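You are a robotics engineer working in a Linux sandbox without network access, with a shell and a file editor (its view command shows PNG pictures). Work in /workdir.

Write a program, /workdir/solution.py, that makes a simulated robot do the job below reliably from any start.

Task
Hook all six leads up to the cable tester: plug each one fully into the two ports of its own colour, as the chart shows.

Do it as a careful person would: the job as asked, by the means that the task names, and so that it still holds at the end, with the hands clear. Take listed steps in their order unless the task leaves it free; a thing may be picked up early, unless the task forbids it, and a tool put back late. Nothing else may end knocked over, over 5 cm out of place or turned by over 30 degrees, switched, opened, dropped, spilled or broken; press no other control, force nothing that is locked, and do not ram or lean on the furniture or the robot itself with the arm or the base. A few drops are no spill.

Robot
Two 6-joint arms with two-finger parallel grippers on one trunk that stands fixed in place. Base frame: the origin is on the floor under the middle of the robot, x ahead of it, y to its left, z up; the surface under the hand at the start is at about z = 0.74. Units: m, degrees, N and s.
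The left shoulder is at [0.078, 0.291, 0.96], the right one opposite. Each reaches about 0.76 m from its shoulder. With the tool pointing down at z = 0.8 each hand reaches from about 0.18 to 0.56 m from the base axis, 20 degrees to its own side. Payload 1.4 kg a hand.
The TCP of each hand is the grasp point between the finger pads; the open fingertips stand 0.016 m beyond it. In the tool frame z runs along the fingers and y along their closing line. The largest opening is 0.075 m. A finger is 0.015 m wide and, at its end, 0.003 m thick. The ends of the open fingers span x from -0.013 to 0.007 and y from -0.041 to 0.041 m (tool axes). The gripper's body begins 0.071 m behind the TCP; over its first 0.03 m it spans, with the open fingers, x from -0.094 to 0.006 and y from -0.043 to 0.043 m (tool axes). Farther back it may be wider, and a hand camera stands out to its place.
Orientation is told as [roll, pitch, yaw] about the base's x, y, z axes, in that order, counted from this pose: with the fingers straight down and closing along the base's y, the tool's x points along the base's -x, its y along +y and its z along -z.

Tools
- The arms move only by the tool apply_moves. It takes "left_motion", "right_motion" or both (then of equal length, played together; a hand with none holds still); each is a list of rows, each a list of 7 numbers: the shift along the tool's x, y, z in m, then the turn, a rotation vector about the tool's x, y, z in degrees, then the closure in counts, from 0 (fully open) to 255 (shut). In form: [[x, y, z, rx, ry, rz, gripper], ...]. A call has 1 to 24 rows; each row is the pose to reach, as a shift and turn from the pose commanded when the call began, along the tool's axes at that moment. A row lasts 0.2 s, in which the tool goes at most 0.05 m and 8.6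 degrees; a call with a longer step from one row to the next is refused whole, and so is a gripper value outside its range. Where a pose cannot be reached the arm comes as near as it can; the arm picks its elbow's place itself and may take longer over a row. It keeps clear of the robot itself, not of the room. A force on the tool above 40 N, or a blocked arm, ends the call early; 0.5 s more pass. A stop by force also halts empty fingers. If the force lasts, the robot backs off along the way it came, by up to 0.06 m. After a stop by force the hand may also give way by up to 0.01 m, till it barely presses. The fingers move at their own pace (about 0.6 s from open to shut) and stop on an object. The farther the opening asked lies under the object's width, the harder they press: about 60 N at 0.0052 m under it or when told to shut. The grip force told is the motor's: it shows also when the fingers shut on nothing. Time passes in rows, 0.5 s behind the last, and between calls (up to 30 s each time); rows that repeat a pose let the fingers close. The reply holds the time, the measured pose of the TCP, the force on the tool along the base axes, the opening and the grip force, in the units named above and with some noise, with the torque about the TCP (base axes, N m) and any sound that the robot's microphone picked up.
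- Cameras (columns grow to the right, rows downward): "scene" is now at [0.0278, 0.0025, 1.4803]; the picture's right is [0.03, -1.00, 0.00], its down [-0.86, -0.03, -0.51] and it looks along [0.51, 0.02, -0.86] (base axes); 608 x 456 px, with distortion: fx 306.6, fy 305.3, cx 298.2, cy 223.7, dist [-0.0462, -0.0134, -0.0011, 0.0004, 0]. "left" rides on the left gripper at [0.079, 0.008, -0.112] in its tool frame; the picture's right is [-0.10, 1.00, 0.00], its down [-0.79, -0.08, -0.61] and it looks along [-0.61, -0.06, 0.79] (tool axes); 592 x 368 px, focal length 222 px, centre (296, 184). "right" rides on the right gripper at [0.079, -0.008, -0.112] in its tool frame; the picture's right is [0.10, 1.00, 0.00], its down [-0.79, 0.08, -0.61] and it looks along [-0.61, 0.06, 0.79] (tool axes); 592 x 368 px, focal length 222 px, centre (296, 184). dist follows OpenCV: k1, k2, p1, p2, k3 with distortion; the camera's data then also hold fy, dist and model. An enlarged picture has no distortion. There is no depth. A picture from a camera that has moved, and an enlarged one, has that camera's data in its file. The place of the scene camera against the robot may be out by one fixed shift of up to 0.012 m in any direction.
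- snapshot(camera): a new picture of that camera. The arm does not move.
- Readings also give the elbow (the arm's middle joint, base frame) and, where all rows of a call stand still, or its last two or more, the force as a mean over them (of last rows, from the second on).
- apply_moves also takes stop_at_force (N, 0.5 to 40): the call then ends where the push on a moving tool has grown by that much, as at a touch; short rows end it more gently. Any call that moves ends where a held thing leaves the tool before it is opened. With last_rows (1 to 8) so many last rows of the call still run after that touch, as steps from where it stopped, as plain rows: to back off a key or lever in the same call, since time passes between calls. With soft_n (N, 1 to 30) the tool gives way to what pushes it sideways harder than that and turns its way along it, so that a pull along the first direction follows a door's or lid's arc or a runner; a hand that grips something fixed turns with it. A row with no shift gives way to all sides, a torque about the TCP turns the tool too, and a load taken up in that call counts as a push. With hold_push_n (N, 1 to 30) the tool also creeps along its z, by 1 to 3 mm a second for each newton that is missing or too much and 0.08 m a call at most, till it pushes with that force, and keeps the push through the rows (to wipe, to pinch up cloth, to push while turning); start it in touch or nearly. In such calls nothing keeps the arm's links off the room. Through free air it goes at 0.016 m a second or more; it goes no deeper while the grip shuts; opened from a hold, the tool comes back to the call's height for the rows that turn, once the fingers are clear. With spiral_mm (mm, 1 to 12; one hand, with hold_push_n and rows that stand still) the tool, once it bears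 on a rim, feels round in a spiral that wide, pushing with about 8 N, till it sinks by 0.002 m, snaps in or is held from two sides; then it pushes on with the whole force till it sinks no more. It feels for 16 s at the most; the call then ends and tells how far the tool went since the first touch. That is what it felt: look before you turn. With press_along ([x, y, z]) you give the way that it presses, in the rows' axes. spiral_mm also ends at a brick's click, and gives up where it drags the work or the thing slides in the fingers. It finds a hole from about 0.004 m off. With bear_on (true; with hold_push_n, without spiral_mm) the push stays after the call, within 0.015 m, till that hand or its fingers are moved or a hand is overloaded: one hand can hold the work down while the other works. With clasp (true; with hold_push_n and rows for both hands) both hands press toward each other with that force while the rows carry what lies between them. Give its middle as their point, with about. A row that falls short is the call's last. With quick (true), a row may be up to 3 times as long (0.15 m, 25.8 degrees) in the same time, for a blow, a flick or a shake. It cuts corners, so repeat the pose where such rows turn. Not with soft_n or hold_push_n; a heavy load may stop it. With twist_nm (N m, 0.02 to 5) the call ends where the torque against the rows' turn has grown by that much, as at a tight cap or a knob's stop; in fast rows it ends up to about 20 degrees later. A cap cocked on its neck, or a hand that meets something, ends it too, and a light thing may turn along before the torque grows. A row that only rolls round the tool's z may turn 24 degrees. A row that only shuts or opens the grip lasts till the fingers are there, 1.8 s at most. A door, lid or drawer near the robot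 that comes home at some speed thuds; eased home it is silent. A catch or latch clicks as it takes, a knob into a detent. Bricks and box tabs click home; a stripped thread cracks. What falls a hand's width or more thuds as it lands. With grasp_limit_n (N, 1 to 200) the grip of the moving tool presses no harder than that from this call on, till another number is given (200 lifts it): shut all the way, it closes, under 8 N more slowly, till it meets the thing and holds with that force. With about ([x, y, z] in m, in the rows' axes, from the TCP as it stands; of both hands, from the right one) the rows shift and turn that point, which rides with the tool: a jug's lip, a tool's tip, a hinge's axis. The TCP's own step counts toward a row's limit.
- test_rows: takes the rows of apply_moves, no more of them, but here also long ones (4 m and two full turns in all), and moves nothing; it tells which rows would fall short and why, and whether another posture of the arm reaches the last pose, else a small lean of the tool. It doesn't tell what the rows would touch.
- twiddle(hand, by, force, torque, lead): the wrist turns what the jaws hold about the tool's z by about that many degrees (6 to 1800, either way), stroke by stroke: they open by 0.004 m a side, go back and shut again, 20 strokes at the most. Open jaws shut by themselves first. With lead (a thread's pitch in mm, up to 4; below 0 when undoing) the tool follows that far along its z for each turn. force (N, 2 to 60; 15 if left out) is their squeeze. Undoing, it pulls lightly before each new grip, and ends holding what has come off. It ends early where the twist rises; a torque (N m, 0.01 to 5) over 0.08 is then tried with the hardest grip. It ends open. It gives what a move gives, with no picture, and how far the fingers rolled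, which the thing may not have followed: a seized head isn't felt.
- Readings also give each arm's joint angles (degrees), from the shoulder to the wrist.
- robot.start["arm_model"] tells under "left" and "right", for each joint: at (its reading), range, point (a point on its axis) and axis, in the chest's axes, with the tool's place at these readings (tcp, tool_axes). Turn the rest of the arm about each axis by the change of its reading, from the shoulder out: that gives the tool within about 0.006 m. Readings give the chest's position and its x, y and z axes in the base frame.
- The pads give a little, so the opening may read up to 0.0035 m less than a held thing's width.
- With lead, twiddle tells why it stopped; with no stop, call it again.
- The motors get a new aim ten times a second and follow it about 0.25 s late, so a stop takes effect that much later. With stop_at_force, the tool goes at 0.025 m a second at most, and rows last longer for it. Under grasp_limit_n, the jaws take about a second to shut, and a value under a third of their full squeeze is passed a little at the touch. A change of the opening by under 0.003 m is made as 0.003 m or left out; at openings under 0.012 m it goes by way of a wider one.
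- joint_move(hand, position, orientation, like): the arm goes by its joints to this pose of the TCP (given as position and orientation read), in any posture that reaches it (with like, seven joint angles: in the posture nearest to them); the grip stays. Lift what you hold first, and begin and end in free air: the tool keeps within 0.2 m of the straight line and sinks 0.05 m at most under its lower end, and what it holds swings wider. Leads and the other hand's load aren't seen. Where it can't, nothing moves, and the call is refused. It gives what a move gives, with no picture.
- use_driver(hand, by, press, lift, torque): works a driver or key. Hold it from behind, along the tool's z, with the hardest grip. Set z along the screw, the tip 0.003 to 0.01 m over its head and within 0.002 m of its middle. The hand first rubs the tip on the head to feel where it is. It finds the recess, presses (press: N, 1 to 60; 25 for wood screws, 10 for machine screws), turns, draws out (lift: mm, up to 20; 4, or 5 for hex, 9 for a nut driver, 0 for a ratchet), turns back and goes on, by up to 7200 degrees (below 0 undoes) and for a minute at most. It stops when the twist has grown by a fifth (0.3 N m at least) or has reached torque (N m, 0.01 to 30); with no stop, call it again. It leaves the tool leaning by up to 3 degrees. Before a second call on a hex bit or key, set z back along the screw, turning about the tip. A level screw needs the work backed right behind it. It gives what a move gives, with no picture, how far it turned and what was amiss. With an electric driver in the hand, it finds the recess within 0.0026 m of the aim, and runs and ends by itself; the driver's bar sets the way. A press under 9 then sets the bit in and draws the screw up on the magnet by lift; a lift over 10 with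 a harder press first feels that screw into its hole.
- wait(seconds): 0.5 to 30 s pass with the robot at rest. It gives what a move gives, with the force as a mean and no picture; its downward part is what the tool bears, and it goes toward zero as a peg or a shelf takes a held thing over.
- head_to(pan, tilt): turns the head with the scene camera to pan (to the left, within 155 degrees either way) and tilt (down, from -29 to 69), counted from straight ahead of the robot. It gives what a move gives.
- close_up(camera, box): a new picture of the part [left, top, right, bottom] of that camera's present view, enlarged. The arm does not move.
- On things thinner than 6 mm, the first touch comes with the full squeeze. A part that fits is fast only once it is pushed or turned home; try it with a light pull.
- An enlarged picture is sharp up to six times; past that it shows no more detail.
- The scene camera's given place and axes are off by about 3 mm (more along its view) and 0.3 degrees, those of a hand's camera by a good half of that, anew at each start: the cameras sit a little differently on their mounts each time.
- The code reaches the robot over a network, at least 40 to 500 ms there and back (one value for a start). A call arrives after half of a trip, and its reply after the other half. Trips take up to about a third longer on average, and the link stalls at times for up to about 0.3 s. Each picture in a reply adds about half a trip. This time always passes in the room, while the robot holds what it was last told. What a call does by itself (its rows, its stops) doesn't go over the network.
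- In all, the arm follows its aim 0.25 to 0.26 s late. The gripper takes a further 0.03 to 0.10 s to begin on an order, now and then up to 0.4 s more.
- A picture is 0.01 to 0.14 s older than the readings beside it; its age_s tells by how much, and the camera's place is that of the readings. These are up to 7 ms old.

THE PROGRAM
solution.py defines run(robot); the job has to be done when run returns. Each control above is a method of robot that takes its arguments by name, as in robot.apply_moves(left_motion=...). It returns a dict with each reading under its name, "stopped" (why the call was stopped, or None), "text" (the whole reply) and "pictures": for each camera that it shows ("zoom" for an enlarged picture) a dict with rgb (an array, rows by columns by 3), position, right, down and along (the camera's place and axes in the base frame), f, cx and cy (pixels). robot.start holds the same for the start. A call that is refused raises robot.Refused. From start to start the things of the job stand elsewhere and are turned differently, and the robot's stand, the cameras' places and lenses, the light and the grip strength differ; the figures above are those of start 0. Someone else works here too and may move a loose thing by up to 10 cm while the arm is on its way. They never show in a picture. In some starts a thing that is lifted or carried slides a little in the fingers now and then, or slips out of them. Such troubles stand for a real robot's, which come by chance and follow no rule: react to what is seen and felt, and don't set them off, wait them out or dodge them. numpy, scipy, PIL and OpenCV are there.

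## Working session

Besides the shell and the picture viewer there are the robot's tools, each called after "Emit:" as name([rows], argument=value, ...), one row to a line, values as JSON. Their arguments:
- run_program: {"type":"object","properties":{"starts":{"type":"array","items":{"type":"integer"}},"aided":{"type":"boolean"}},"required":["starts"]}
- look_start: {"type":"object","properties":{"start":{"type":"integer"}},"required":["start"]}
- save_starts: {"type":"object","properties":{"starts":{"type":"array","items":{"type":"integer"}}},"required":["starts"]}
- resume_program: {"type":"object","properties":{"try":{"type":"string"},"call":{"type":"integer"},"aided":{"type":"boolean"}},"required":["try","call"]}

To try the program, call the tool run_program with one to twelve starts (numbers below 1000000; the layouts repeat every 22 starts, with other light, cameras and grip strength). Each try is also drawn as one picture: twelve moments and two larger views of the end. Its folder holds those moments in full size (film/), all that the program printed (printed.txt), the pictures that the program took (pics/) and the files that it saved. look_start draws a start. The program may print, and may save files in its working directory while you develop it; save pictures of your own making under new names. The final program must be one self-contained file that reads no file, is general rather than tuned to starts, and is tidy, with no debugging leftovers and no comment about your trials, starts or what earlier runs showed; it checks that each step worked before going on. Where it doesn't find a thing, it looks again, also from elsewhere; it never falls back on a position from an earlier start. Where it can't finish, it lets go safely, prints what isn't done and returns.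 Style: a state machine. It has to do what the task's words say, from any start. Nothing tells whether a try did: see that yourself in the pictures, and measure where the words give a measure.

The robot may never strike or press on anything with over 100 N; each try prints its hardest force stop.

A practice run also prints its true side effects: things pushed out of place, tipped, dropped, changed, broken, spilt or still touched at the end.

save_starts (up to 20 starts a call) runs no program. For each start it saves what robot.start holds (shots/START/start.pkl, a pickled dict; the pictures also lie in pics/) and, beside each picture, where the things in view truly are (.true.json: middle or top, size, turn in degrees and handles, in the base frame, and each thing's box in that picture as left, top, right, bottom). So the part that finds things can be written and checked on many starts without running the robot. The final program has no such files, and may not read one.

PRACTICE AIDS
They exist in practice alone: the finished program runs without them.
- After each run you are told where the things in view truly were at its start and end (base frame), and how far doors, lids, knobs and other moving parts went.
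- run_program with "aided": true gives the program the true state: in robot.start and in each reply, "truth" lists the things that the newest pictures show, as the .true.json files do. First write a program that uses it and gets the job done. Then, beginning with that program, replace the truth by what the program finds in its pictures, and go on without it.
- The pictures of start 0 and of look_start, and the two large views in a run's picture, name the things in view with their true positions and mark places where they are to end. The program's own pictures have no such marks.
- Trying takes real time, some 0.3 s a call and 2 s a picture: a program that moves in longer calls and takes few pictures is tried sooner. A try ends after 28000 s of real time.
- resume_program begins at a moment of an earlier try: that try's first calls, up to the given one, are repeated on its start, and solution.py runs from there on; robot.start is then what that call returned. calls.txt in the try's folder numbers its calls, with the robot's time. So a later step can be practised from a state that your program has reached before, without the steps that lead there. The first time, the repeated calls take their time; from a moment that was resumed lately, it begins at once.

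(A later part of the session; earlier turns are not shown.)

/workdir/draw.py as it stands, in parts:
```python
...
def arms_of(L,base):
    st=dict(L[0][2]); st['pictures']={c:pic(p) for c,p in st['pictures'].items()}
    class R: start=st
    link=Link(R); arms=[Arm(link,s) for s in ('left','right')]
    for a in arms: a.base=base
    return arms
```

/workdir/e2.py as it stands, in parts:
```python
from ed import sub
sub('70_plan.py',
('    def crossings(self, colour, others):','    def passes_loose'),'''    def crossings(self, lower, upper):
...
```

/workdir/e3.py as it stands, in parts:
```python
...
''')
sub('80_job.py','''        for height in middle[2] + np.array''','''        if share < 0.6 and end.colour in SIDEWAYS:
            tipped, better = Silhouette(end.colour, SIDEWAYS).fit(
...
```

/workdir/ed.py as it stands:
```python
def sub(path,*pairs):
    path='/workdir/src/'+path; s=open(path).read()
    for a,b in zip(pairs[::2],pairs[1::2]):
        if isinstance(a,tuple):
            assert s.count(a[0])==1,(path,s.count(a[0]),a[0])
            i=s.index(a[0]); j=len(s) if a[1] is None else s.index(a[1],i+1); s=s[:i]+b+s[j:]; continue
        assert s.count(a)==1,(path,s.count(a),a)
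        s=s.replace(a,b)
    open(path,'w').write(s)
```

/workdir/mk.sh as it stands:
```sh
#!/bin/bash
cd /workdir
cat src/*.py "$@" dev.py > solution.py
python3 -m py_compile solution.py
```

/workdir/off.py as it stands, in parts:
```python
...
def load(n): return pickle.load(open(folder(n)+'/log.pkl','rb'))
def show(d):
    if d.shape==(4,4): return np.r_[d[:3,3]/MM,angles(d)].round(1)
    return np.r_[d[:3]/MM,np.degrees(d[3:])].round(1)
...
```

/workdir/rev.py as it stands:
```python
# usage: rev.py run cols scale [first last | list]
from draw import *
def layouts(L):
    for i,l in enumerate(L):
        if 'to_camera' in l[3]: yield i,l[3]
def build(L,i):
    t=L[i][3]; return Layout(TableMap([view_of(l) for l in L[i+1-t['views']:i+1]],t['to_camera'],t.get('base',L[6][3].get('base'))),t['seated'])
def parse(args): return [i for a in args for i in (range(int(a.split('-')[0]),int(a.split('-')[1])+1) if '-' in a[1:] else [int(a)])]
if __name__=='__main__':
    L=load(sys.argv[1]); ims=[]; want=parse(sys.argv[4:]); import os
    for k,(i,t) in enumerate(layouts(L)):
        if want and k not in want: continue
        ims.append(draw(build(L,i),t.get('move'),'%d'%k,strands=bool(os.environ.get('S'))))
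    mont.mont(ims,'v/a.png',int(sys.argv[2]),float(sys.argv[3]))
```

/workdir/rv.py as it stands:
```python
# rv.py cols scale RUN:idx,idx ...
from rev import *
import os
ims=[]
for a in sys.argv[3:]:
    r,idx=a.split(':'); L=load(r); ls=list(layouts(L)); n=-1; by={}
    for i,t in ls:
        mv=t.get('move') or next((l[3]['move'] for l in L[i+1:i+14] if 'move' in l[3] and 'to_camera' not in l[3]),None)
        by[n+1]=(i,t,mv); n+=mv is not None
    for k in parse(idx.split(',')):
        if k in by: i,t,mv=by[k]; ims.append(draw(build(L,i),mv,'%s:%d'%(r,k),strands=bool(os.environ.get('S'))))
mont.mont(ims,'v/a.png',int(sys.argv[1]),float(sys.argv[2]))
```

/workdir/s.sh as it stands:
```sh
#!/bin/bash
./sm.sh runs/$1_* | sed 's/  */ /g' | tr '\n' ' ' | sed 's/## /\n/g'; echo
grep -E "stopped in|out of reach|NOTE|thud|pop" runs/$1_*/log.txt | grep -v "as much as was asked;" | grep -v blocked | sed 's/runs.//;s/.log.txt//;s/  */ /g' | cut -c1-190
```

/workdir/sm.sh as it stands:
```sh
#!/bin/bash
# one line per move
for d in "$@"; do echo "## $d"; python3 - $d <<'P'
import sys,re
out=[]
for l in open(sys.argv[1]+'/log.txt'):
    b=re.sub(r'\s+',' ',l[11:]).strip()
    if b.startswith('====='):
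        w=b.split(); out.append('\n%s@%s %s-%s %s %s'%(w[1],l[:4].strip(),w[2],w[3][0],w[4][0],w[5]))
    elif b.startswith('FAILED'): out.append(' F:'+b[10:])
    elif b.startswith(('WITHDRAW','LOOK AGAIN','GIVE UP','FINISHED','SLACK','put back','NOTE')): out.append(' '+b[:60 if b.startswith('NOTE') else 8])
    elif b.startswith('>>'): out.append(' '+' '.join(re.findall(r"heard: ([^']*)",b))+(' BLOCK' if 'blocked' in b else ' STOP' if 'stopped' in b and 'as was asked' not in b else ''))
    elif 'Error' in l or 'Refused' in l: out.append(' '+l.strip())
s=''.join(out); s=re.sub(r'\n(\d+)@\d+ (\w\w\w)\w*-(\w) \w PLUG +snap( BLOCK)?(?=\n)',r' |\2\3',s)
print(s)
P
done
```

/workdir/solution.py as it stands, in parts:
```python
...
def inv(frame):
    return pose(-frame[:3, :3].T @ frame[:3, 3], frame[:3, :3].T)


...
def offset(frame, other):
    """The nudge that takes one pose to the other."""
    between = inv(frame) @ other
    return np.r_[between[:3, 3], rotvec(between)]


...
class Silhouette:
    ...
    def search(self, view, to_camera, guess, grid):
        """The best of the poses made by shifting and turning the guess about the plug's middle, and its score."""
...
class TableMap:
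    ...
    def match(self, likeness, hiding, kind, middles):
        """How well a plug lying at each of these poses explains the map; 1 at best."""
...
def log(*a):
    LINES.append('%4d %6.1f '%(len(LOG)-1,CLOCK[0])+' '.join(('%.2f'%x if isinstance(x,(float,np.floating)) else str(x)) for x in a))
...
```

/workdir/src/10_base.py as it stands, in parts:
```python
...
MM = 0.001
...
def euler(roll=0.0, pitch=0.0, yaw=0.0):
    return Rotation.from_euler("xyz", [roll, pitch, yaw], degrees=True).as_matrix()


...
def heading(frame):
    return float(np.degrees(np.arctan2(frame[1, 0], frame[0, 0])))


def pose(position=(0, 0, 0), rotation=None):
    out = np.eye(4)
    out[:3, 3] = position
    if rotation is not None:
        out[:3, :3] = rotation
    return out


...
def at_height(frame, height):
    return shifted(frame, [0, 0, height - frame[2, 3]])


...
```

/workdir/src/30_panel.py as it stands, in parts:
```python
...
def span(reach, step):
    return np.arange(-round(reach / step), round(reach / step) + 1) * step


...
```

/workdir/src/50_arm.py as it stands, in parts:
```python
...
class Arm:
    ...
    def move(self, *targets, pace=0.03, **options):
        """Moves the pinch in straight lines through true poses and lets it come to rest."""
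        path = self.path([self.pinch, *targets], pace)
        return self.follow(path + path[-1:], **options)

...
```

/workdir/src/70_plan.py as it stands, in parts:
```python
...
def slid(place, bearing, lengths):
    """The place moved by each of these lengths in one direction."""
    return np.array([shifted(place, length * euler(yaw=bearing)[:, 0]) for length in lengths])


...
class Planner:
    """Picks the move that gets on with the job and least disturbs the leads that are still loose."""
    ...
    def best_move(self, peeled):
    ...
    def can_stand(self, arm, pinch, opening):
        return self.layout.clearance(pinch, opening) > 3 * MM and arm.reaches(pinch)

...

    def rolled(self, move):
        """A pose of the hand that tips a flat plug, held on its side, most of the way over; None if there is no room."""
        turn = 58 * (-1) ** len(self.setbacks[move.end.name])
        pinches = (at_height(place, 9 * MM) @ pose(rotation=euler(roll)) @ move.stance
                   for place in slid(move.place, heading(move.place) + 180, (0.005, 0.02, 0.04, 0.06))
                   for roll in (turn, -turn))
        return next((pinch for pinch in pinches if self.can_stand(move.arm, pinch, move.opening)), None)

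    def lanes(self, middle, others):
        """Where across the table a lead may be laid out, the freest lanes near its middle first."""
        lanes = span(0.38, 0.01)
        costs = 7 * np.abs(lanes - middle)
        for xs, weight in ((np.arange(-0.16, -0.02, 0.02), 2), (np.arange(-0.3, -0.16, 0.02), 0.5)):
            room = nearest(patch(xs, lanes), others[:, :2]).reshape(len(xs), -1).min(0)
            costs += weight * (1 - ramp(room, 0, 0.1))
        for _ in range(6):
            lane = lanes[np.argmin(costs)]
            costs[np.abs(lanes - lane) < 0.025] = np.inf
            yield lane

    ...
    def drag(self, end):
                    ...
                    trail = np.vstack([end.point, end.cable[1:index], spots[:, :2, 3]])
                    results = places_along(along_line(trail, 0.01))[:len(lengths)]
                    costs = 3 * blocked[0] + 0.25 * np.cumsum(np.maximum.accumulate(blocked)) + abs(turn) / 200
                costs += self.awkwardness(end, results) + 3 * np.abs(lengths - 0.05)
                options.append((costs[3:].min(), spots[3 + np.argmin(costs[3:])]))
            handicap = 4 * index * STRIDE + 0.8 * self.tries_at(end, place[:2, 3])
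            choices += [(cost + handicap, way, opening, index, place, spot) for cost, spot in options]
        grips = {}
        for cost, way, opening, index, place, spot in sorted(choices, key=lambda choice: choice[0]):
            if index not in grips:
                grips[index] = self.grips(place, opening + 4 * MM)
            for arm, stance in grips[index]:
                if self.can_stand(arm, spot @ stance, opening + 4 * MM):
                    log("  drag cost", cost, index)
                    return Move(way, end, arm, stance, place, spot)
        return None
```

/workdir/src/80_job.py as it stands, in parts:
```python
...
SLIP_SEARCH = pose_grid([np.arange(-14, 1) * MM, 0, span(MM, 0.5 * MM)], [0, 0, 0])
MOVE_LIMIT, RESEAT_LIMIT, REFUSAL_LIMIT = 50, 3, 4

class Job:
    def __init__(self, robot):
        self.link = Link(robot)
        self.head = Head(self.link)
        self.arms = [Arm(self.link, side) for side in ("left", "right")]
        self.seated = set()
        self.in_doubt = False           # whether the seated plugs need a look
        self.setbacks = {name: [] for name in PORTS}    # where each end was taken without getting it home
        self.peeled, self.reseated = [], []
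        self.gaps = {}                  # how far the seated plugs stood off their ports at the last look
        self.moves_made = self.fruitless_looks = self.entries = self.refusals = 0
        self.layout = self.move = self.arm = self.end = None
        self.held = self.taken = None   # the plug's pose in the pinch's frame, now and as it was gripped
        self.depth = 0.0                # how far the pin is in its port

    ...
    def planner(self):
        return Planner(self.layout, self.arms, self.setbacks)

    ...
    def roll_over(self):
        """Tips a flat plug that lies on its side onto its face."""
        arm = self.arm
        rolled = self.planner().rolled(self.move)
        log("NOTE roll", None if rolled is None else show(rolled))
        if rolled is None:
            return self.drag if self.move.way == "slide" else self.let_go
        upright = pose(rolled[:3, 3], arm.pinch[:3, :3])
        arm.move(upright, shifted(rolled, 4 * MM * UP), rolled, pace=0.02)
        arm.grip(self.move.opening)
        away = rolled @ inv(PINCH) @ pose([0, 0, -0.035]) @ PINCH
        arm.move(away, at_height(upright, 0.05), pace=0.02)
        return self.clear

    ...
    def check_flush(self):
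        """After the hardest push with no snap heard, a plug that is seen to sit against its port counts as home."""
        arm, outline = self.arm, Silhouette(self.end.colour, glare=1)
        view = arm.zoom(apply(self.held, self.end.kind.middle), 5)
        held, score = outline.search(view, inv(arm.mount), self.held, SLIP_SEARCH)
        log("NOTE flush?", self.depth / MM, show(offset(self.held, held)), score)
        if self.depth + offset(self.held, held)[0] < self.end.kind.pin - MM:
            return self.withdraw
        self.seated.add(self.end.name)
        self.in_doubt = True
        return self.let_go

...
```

View /workdir/v/a.png

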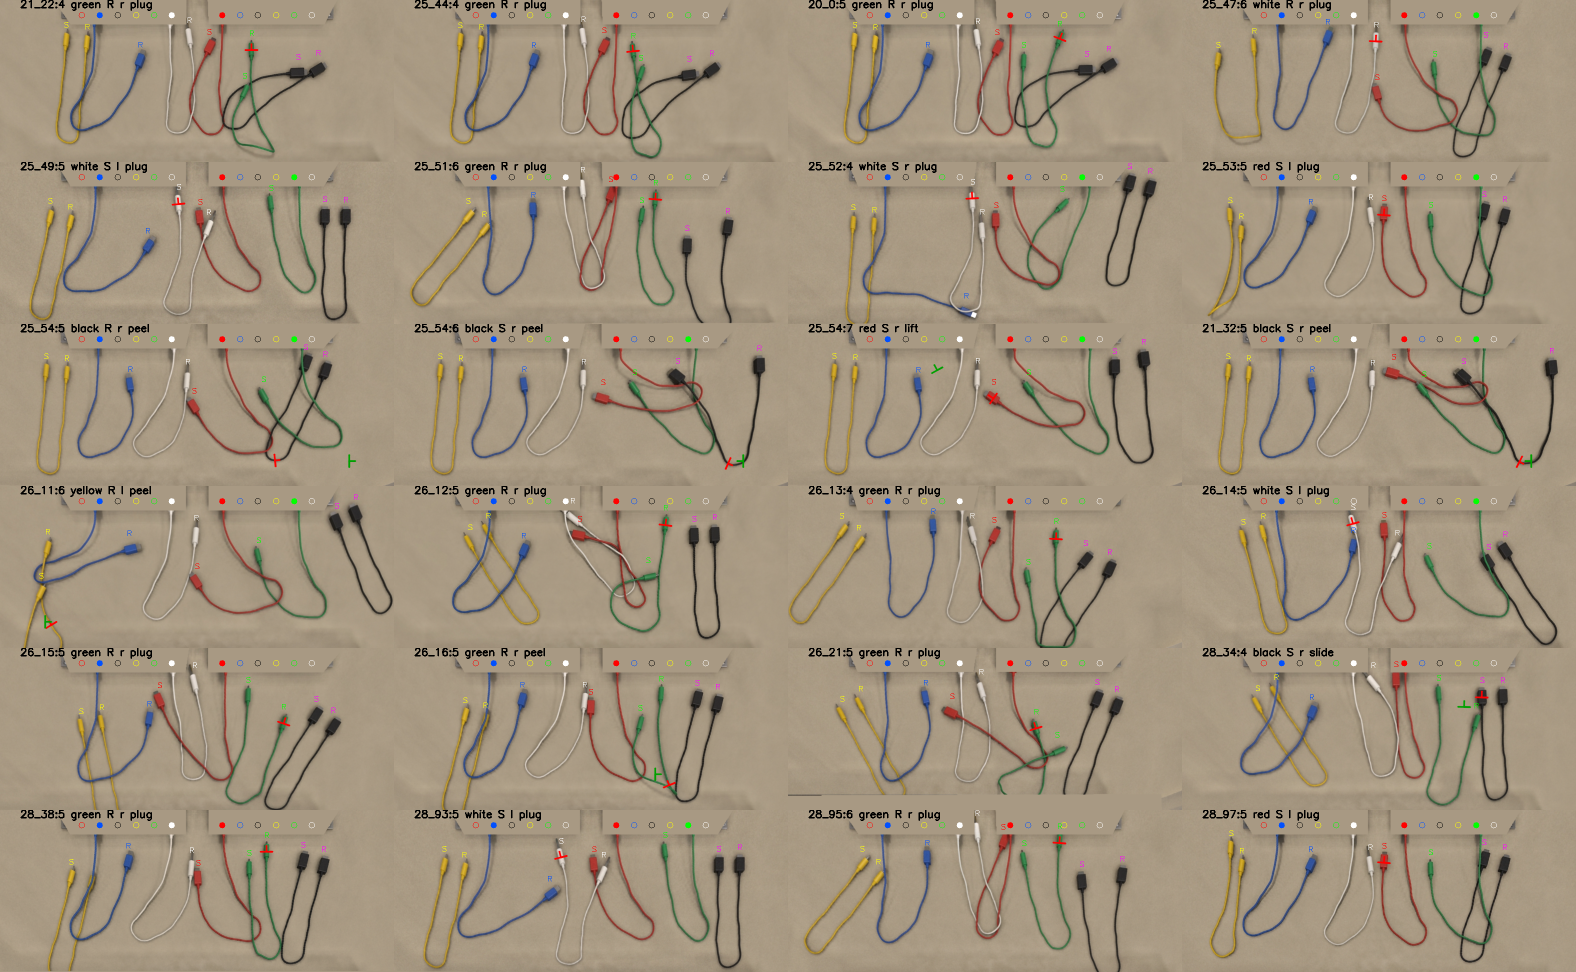

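```bash
cd /workdir && python3 - <<'E'
from ed import sub
sub('70_plan.py',('    def rolled(self, move):','    def lanes(self'),
'''    def rolled(self, move, last_roll):
        """A pose of the hand that tips a plug over from its side, if possible the other way than the last time."""
        pinches = (at_height(place, 9 * MM) @ pose(rotation=euler(roll)) @ move.stance
                   for rolls in ([-last_roll], [last_roll]) if last_roll else [(ROLL, -ROLL)]
                   for roll in rolls)
        return next((pinch for pinch in pinches if self.can_stand(move.arm, pinch, move.opening)), None)

''')
sub('70_plan.py',('    def rolled(self, move, last_roll):','    def lanes(self'),
'''    def rolled(self, move, last):
        """The roll and the hand's pose that tip a plug over from its side, if possible not the way of the last roll."""
        ways = sorted((roll == last, length, abs(turn), turn, roll)
                      for roll in (58, -58) for length in np.arange(0.005, 0.12, 0.02) for turn in span(90, 45))
        for _, length, _, turn, roll in ways:
            place = slid(move.place, heading(move.place) + 180 + turn, [length])[0]
            pinch = at_height(place, 9 * MM) @ pose(rotation=euler(roll)) @ move.stance
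            if self.can_stand(move.arm, pinch, move.opening):
                return roll, pinch
        return None, None

''')
sub('80_job.py','''        rolled = self.planner().rolled(self.move)
''','''        self.rolls[name], rolled = self.planner().rolled(self.move, self.rolls.get(name))
''','''        """Tips a flat plug that lies on its side onto its face."""
        arm = self.arm
''','''        """Tips a flat plug that lies on its side onto its face."""
        arm, name = self.arm, self.end.name
''','''        self.peeled, self.reseated = [], []
''','''        self.peeled, self.reseated = [], []
        self.rolls = {}                 # which way each plug was last tipped over
''')
E
cat > t45.py <<'E'
from rev import *
L=load('30_88'); ls=list(layouts(L)); base=[l[3]['base'] for l in L if 'base' in l[3]][0]
for k in (28,30,31,33,38,39):
    i,t=ls[k]; t.setdefault('base',base); lay=build(L,i); arms=arms_of(L,base)
    for arm,e in zip(arms,t['errors']): arm.errors=e
    P=Planner(lay,arms,t['setbacks']); m=P.best_move(['black']*3)
    for last in (None,58,-58):
        t0=time.time(); r,p=P.rolled(m,last); print(k,m.way,m.end.name,show(m.place),last,r,None if p is None else show(p),'%.1f'%(time.time()-t0))
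E
python3 t45.py | grep -v ranks; grep -H "NOTE roll" runs/0*/log.txt | sed 's/runs.//;s/.log.txt//;s/  */ /g' | cut -c1-90
```

```text
28 lift ('black', 'SEND') [ -89.8 -322.9    2.5    0.    -0.    16. ] None -58 [ -94.6 -324.3    9.   -58.    -0.    16. ] 0.0
28 lift ('black', 'SEND') [ -89.8 -322.9    2.5    0.    -0.    16. ] 58 -58 [ -94.6 -324.3    9.   -58.    -0.    16. ] 0.0
28 lift ('black', 'SEND') [ -89.8 -322.9    2.5    0.    -0.    16. ] -58 58 [ -94.6 -324.3    9.    58.    -0.    16. ] 0.0
30 plug ('black', 'RETURN') [ -92.5 -410.     2.5    0.     0.   -41.5] None 58 [ -96.2 -406.6    9.    58.    -0.   -41.5] 0.0
30 plug ('black', 'RETURN') [ -92.5 -410.     2.5    0.     0.   -41.5] 58 -58 [ -97.5 -410.3    9.   -58.    -0.   -41.5] 0.0
30 plug ('black', 'RETURN') [ -92.5 -410.     2.5    0.     0.   -41.5] -58 58 [ -96.2 -406.6    9.    58.    -0.   -41.5] 0.0
31 plug ('black', 'RETURN') [ -91.5 -406.2    2.5    0.     0.   -40. ] None 58 [ -95.4 -403.     9.    58.    -0.   -40. ] 0.0
31 plug ('black', 'RETURN') [ -91.5 -406.2    2.5    0.     0.   -40. ] 58 -58 [-110.7 -390.1    9.   -58.    -0.   -40. ] 0.0
31 plug ('black', 'RETURN') [ -91.5 -406.2    2.5    0.     0.   -40. ] -58 58 [ -95.4 -403.     9.    58.    -0.   -40. ] 0.0
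  drag cost 0.0 0
33 slide ('black', 'SEND') [ -74.9 -369.4    2.5    0.    -0.    13. ] None -58 [ -79.8 -370.5    9.   -58.    -0.    13. ] 0.0
33 slide ('black', 'SEND') [ -74.9 -369.4    2.5    0.    -0.    13. ] 58 -58 [ -79.8 -370.5    9.   -58.    -0.    13. ] 0.0
33 slide ('black', 'SEND') [ -74.9 -369.4    2.5    0.    -0.    13. ] -58 58 [ -79.8 -370.5    9.    58.    -0.    13. ] 0.0
38 lift ('black', 'SEND') [ -89.  -340.2    2.5    0.    -0.     7. ] None -58 [ -93.9 -340.9    9.   -57.4   10.2   13.4] 0.0
38 lift ('black', 'SEND') [ -89.  -340.2    2.5    0.    -0.     7. ] 58 -58 [ -93.9 -340.9    9.   -57.4   10.2   13.4] 0.0
38 lift ('black', 'SEND') [ -89.  -340.2    2.5    0.    -0.     7. ] -58 58 [ -93.9 -340.9    9.    57.4  -10.2   13.4] 0.0
39 lift ('black', 'SEND') [ -90.  -350.6    2.5    0.    -0.     1.5] None -58 [ -95.  -350.7    9.   -58.    -0.     1.5] 0.0
39 lift ('black', 'SEND') [ -90.  -350.6    2.5    0.    -0.     1.5] 58 -58 [ -95.  -350.7    9.   -58.    -0.     1.5] 0.0
39 lift ('black', 'SEND') [ -90.  -350.6    2.5    0.    -0.     1.5] -58 58 [ -95.  -350.7    9.    58.    -0.     1.5] 0.0
028_start88: 683 1137.6 NOTE roll [-57.8 14.5 9. 58. -0. -21.5]
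028_start88: 699 1167.8 NOTE roll [-51.8 11.6 9. 58. -0. -13. ]
028_start88: 715 1198.1 NOTE roll [-45.3 20.6 9. 58. -0. -20. ]
028_start88: 747 1255.0 NOTE roll [-71.5 4.2 9. -58. -0. 0. ]
028_start88: 763 1287.6 NOTE roll None
028_start88: 794 1338.1 NOTE roll [-73.5 0.3 9. 58. -0. -25.5]
028_start88: 826 1395.7 NOTE roll [-89.6 -16.4 9. 58. -0. -14. ]
028_start88: 842 1426.6 NOTE roll [-88.5 -8.6 9. -58. -0. -1.5]
028_start88: 858 1457.7 NOTE roll [-86.5 -5.6 9. 58. -0. -13. ]
028_start88: 874 1488.9 NOTE roll [-87.2 -2.5 9. -58. -0. -4.5]
028_start88: 890 1520.0 NOTE roll [-87.9 -0.6 9. 58. -0. -13. ]
028_start88: 906 1551.0 NOTE roll [-91.5 -0.1 9. -58. -0. -3. ]
028_start88:1045 1780.7 NOTE roll [-39.1 5.4 9. 58. -0. -23. ]
028_start88:1142 1944.3 NOTE roll [-61.4 -9.1 9. 58. -0. -11.5]
028_start88:1158 1975.2 NOTE roll [-57.7 -2.7 9. 58. -0. -5.5]
028_start88:1174 2007.9 NOTE roll [-52.5 9.4 9. 58. -0. -3. ]
030_start88: 683 1195.0 NOTE roll [ -94.6 -324.3 9. -58. -0. 16. ]
030_start88: 720 1263.9 NOTE roll [ -96.7 -406.8 9. 58. -0. -40. ]
030_start88: 737 1296.9 NOTE roll [ -95.4 -403. 9. 58. -0. -40. ]
030_start88: 774 1374.2 NOTE roll [ -79.8 -370.5 9. -58. -0. 13. ]
030_start88: 860 1532.6 NOTE roll [ -93.9 -340.9 9. -58. -0. 7. ]
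030_start88: 877 1565.6 NOTE roll [ -95. -350.7 9. -58. -0. 1.5]
030_start88: 894 1598.0 NOTE roll [ -95.5 -359.8 9. -58. -0. -1.5]
```

```bash
cd /workdir && ./s.sh 028 | sed -E 's/\|[a-z]{3}[SR] ?/./g' | grep -m1 start88 | sed -E 's/NOTE roll \[[^]]*\]/ROLL/g' | cut -c1-1100;  python3 rv.py 4 0.5 28_88:14,16,18,20,21,22,23,24,25,26,27,28,30,34,38,44
```

```text
runs/028_start88  ...3@122 green-S r PEEL ..6@207 white-R r PLUG BLOCK STOP BLOCK BLOCK WITHDRAW snap ..9@348 yellow-R l TUG  10@364 black-S r SLIDE 11@380 yellow-R l LIFT ..14@461 black-S r LIFT 15@482 black-S r SLIDE 16@499 black-S r SLIDE 17@515 black-S r SLIDE 18@531 black-S r SLIDE 19@547 black-S r LIFT thud .21@600 black-S l PLUG WITHDRAW SLACK [ F:gauge put back 22@642 black-S l TUG  23@659 black-S l TUG 24@675 black-S l PLUG F:take_plug ROLL 25@691 black-S l PLUG F:take_plug ROLL 26@707 black-S l PLUG F:take_plug ROLL 27@723 black-S l TUG 28@739 black-S l PLUG F:take_plug ROLL 29@755 black-S l LIFT F:take_plug NOTE roll None 30@770 black-S l TUG F:take_cable 31@786 black-S l SLIDE F:take_plug ROLL 32@802 black-S l TUG 33@818 black-S l PLUG F:take_plug ROLL 34@834 black-S l PLUG F:take_plug ROLL 35@850 black-S l SLIDE F:take_plug ROLL 36@866 black-S l SLIDE F:take_plug ROLL 37@882 black-S l SLIDE F:take_plug ROLL 38@898 black-S l SLIDE F:take_plug ROLL 39@914 black-S l TUG  40@930 black-S l SLIDE F:take_plug 41@940 black-S l SLIDE F:take_plug 42@950 black-S l SLIDE F:take_plug
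```

View /workdir/v/a.png

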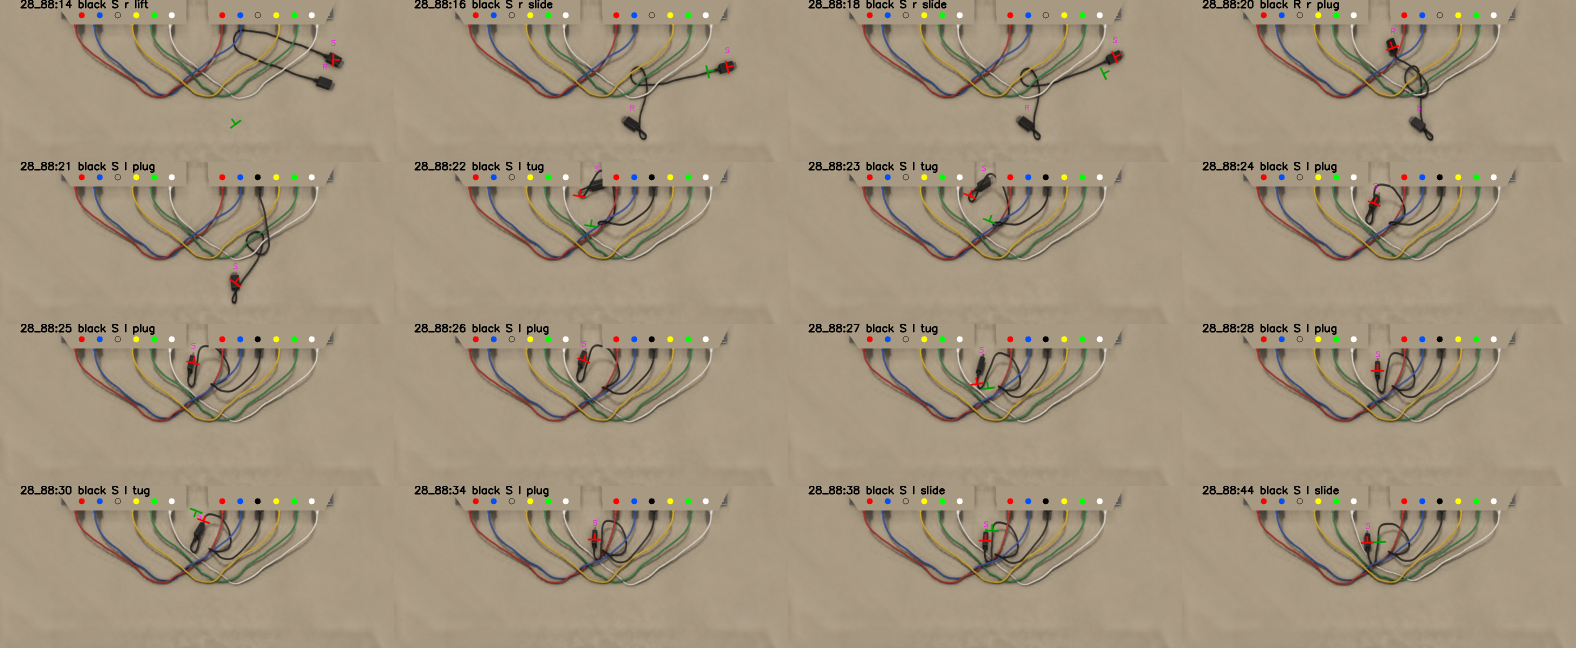

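```bash
cd /workdir && python3 - <<'E'
from ed import sub
sub('80_job.py','''        held, score = outline.search(view, inv(arm.mount), self.held, SLIP_SEARCH)
        log("NOTE flush?", self.depth / MM, show(offset(self.held, held)), score)
''','''        held = outline.search(view, inv(arm.mount), self.held, SLIP_SEARCH)[0]
        log("NOTE flush?", self.depth / MM, show(offset(self.held, held)))
''','MOVE_LIMIT, RESEAT_LIMIT, REFUSAL_LIMIT = 50, 3, 4','MOVE_LIMIT, RESEAT_LIMIT, REFUSAL_LIMIT = 56, 3, 4')
sub('70_plan.py','        for cost, way, opening, index, place, spot in sorted(choices','        for _, way, opening, index, place, spot in sorted(choices','''                    log("  drag cost", cost, index)
''','')
E
cat > final.py <<'E'
import glob,re,ast,sys
DOC='''"""Hooks six leads up to a cable tester, each into the two ports of its own colour.

The job runs as a state machine (class Job). The scene camera finds the tester and maps the leads on the
table, and a planner picks the next move: to plug an end in, or first to get it clear of the other leads.
A hand takes the plug, measures with its own camera how it holds it and where the port is, lines it up and
pushes it home till it snaps in. At the end every plug is looked at and, if it stands off, pushed home again.
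"""

'''
src=''.join(open(f).read() for f in sorted(glob.glob('/workdir/src/*.py')))
out=[l for l in src.split('\n') if not (re.match(r'\s*(log|tag)\(',l) or re.match(r'\s*if .*: log\(',l) or l.rstrip().endswith('# DEV'))]
text=DOC+'\n'.join(out)
tree=ast.parse(text)
names={n.id for n in ast.walk(tree) if isinstance(n,ast.Name)}
assert not names&{'log','tag','show','open','__import__'},names&{'log','tag','show','open','__import__'}
open(sys.argv[1] if sys.argv[1:] else '/workdir/solution.py','w').write(text)
# unused things
loads={n.id for n in ast.walk(tree) if isinstance(n,ast.Name) and isinstance(n.ctx,ast.Load)}|{n.attr for n in ast.walk(tree) if isinstance(n,ast.Attribute) and isinstance(n.ctx,ast.Load)}
for n in ast.walk(tree):
    if isinstance(n,(ast.FunctionDef,ast.ClassDef)) and n.name not in loads and not n.name.startswith('__'): print('unused def',n.name)
    if isinstance(n,ast.Attribute) and isinstance(n.ctx,ast.Store) and n.attr not in loads: print('unused attr',n.attr)
    if isinstance(n,ast.FunctionDef):
        st={m.id for m in ast.walk(n) if isinstance(m,ast.Name) and isinstance(m.ctx,ast.Store)}|{a.arg for a in n.args.args}
        ld={m.id for m in ast.walk(n) if isinstance(m,ast.Name) and isinstance(m.ctx,ast.Load)}
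        if st-ld-{'_','self'}: print('unused local',n.name,st-ld-{'_','self'})
for n in tree.body:
    if isinstance(n,ast.Assign):
        for m in ast.walk(n.targets[0]):
            if isinstance(m,ast.Name) and m.id not in loads: print('unused const',m.id)
print(len(out),'lines; longest',max(map(len,out)))
E
python3 final.py old/final_try.py; ./mk.sh; grep -c experiment solution.py
```

```text
1912 lines; longest 123
1
```

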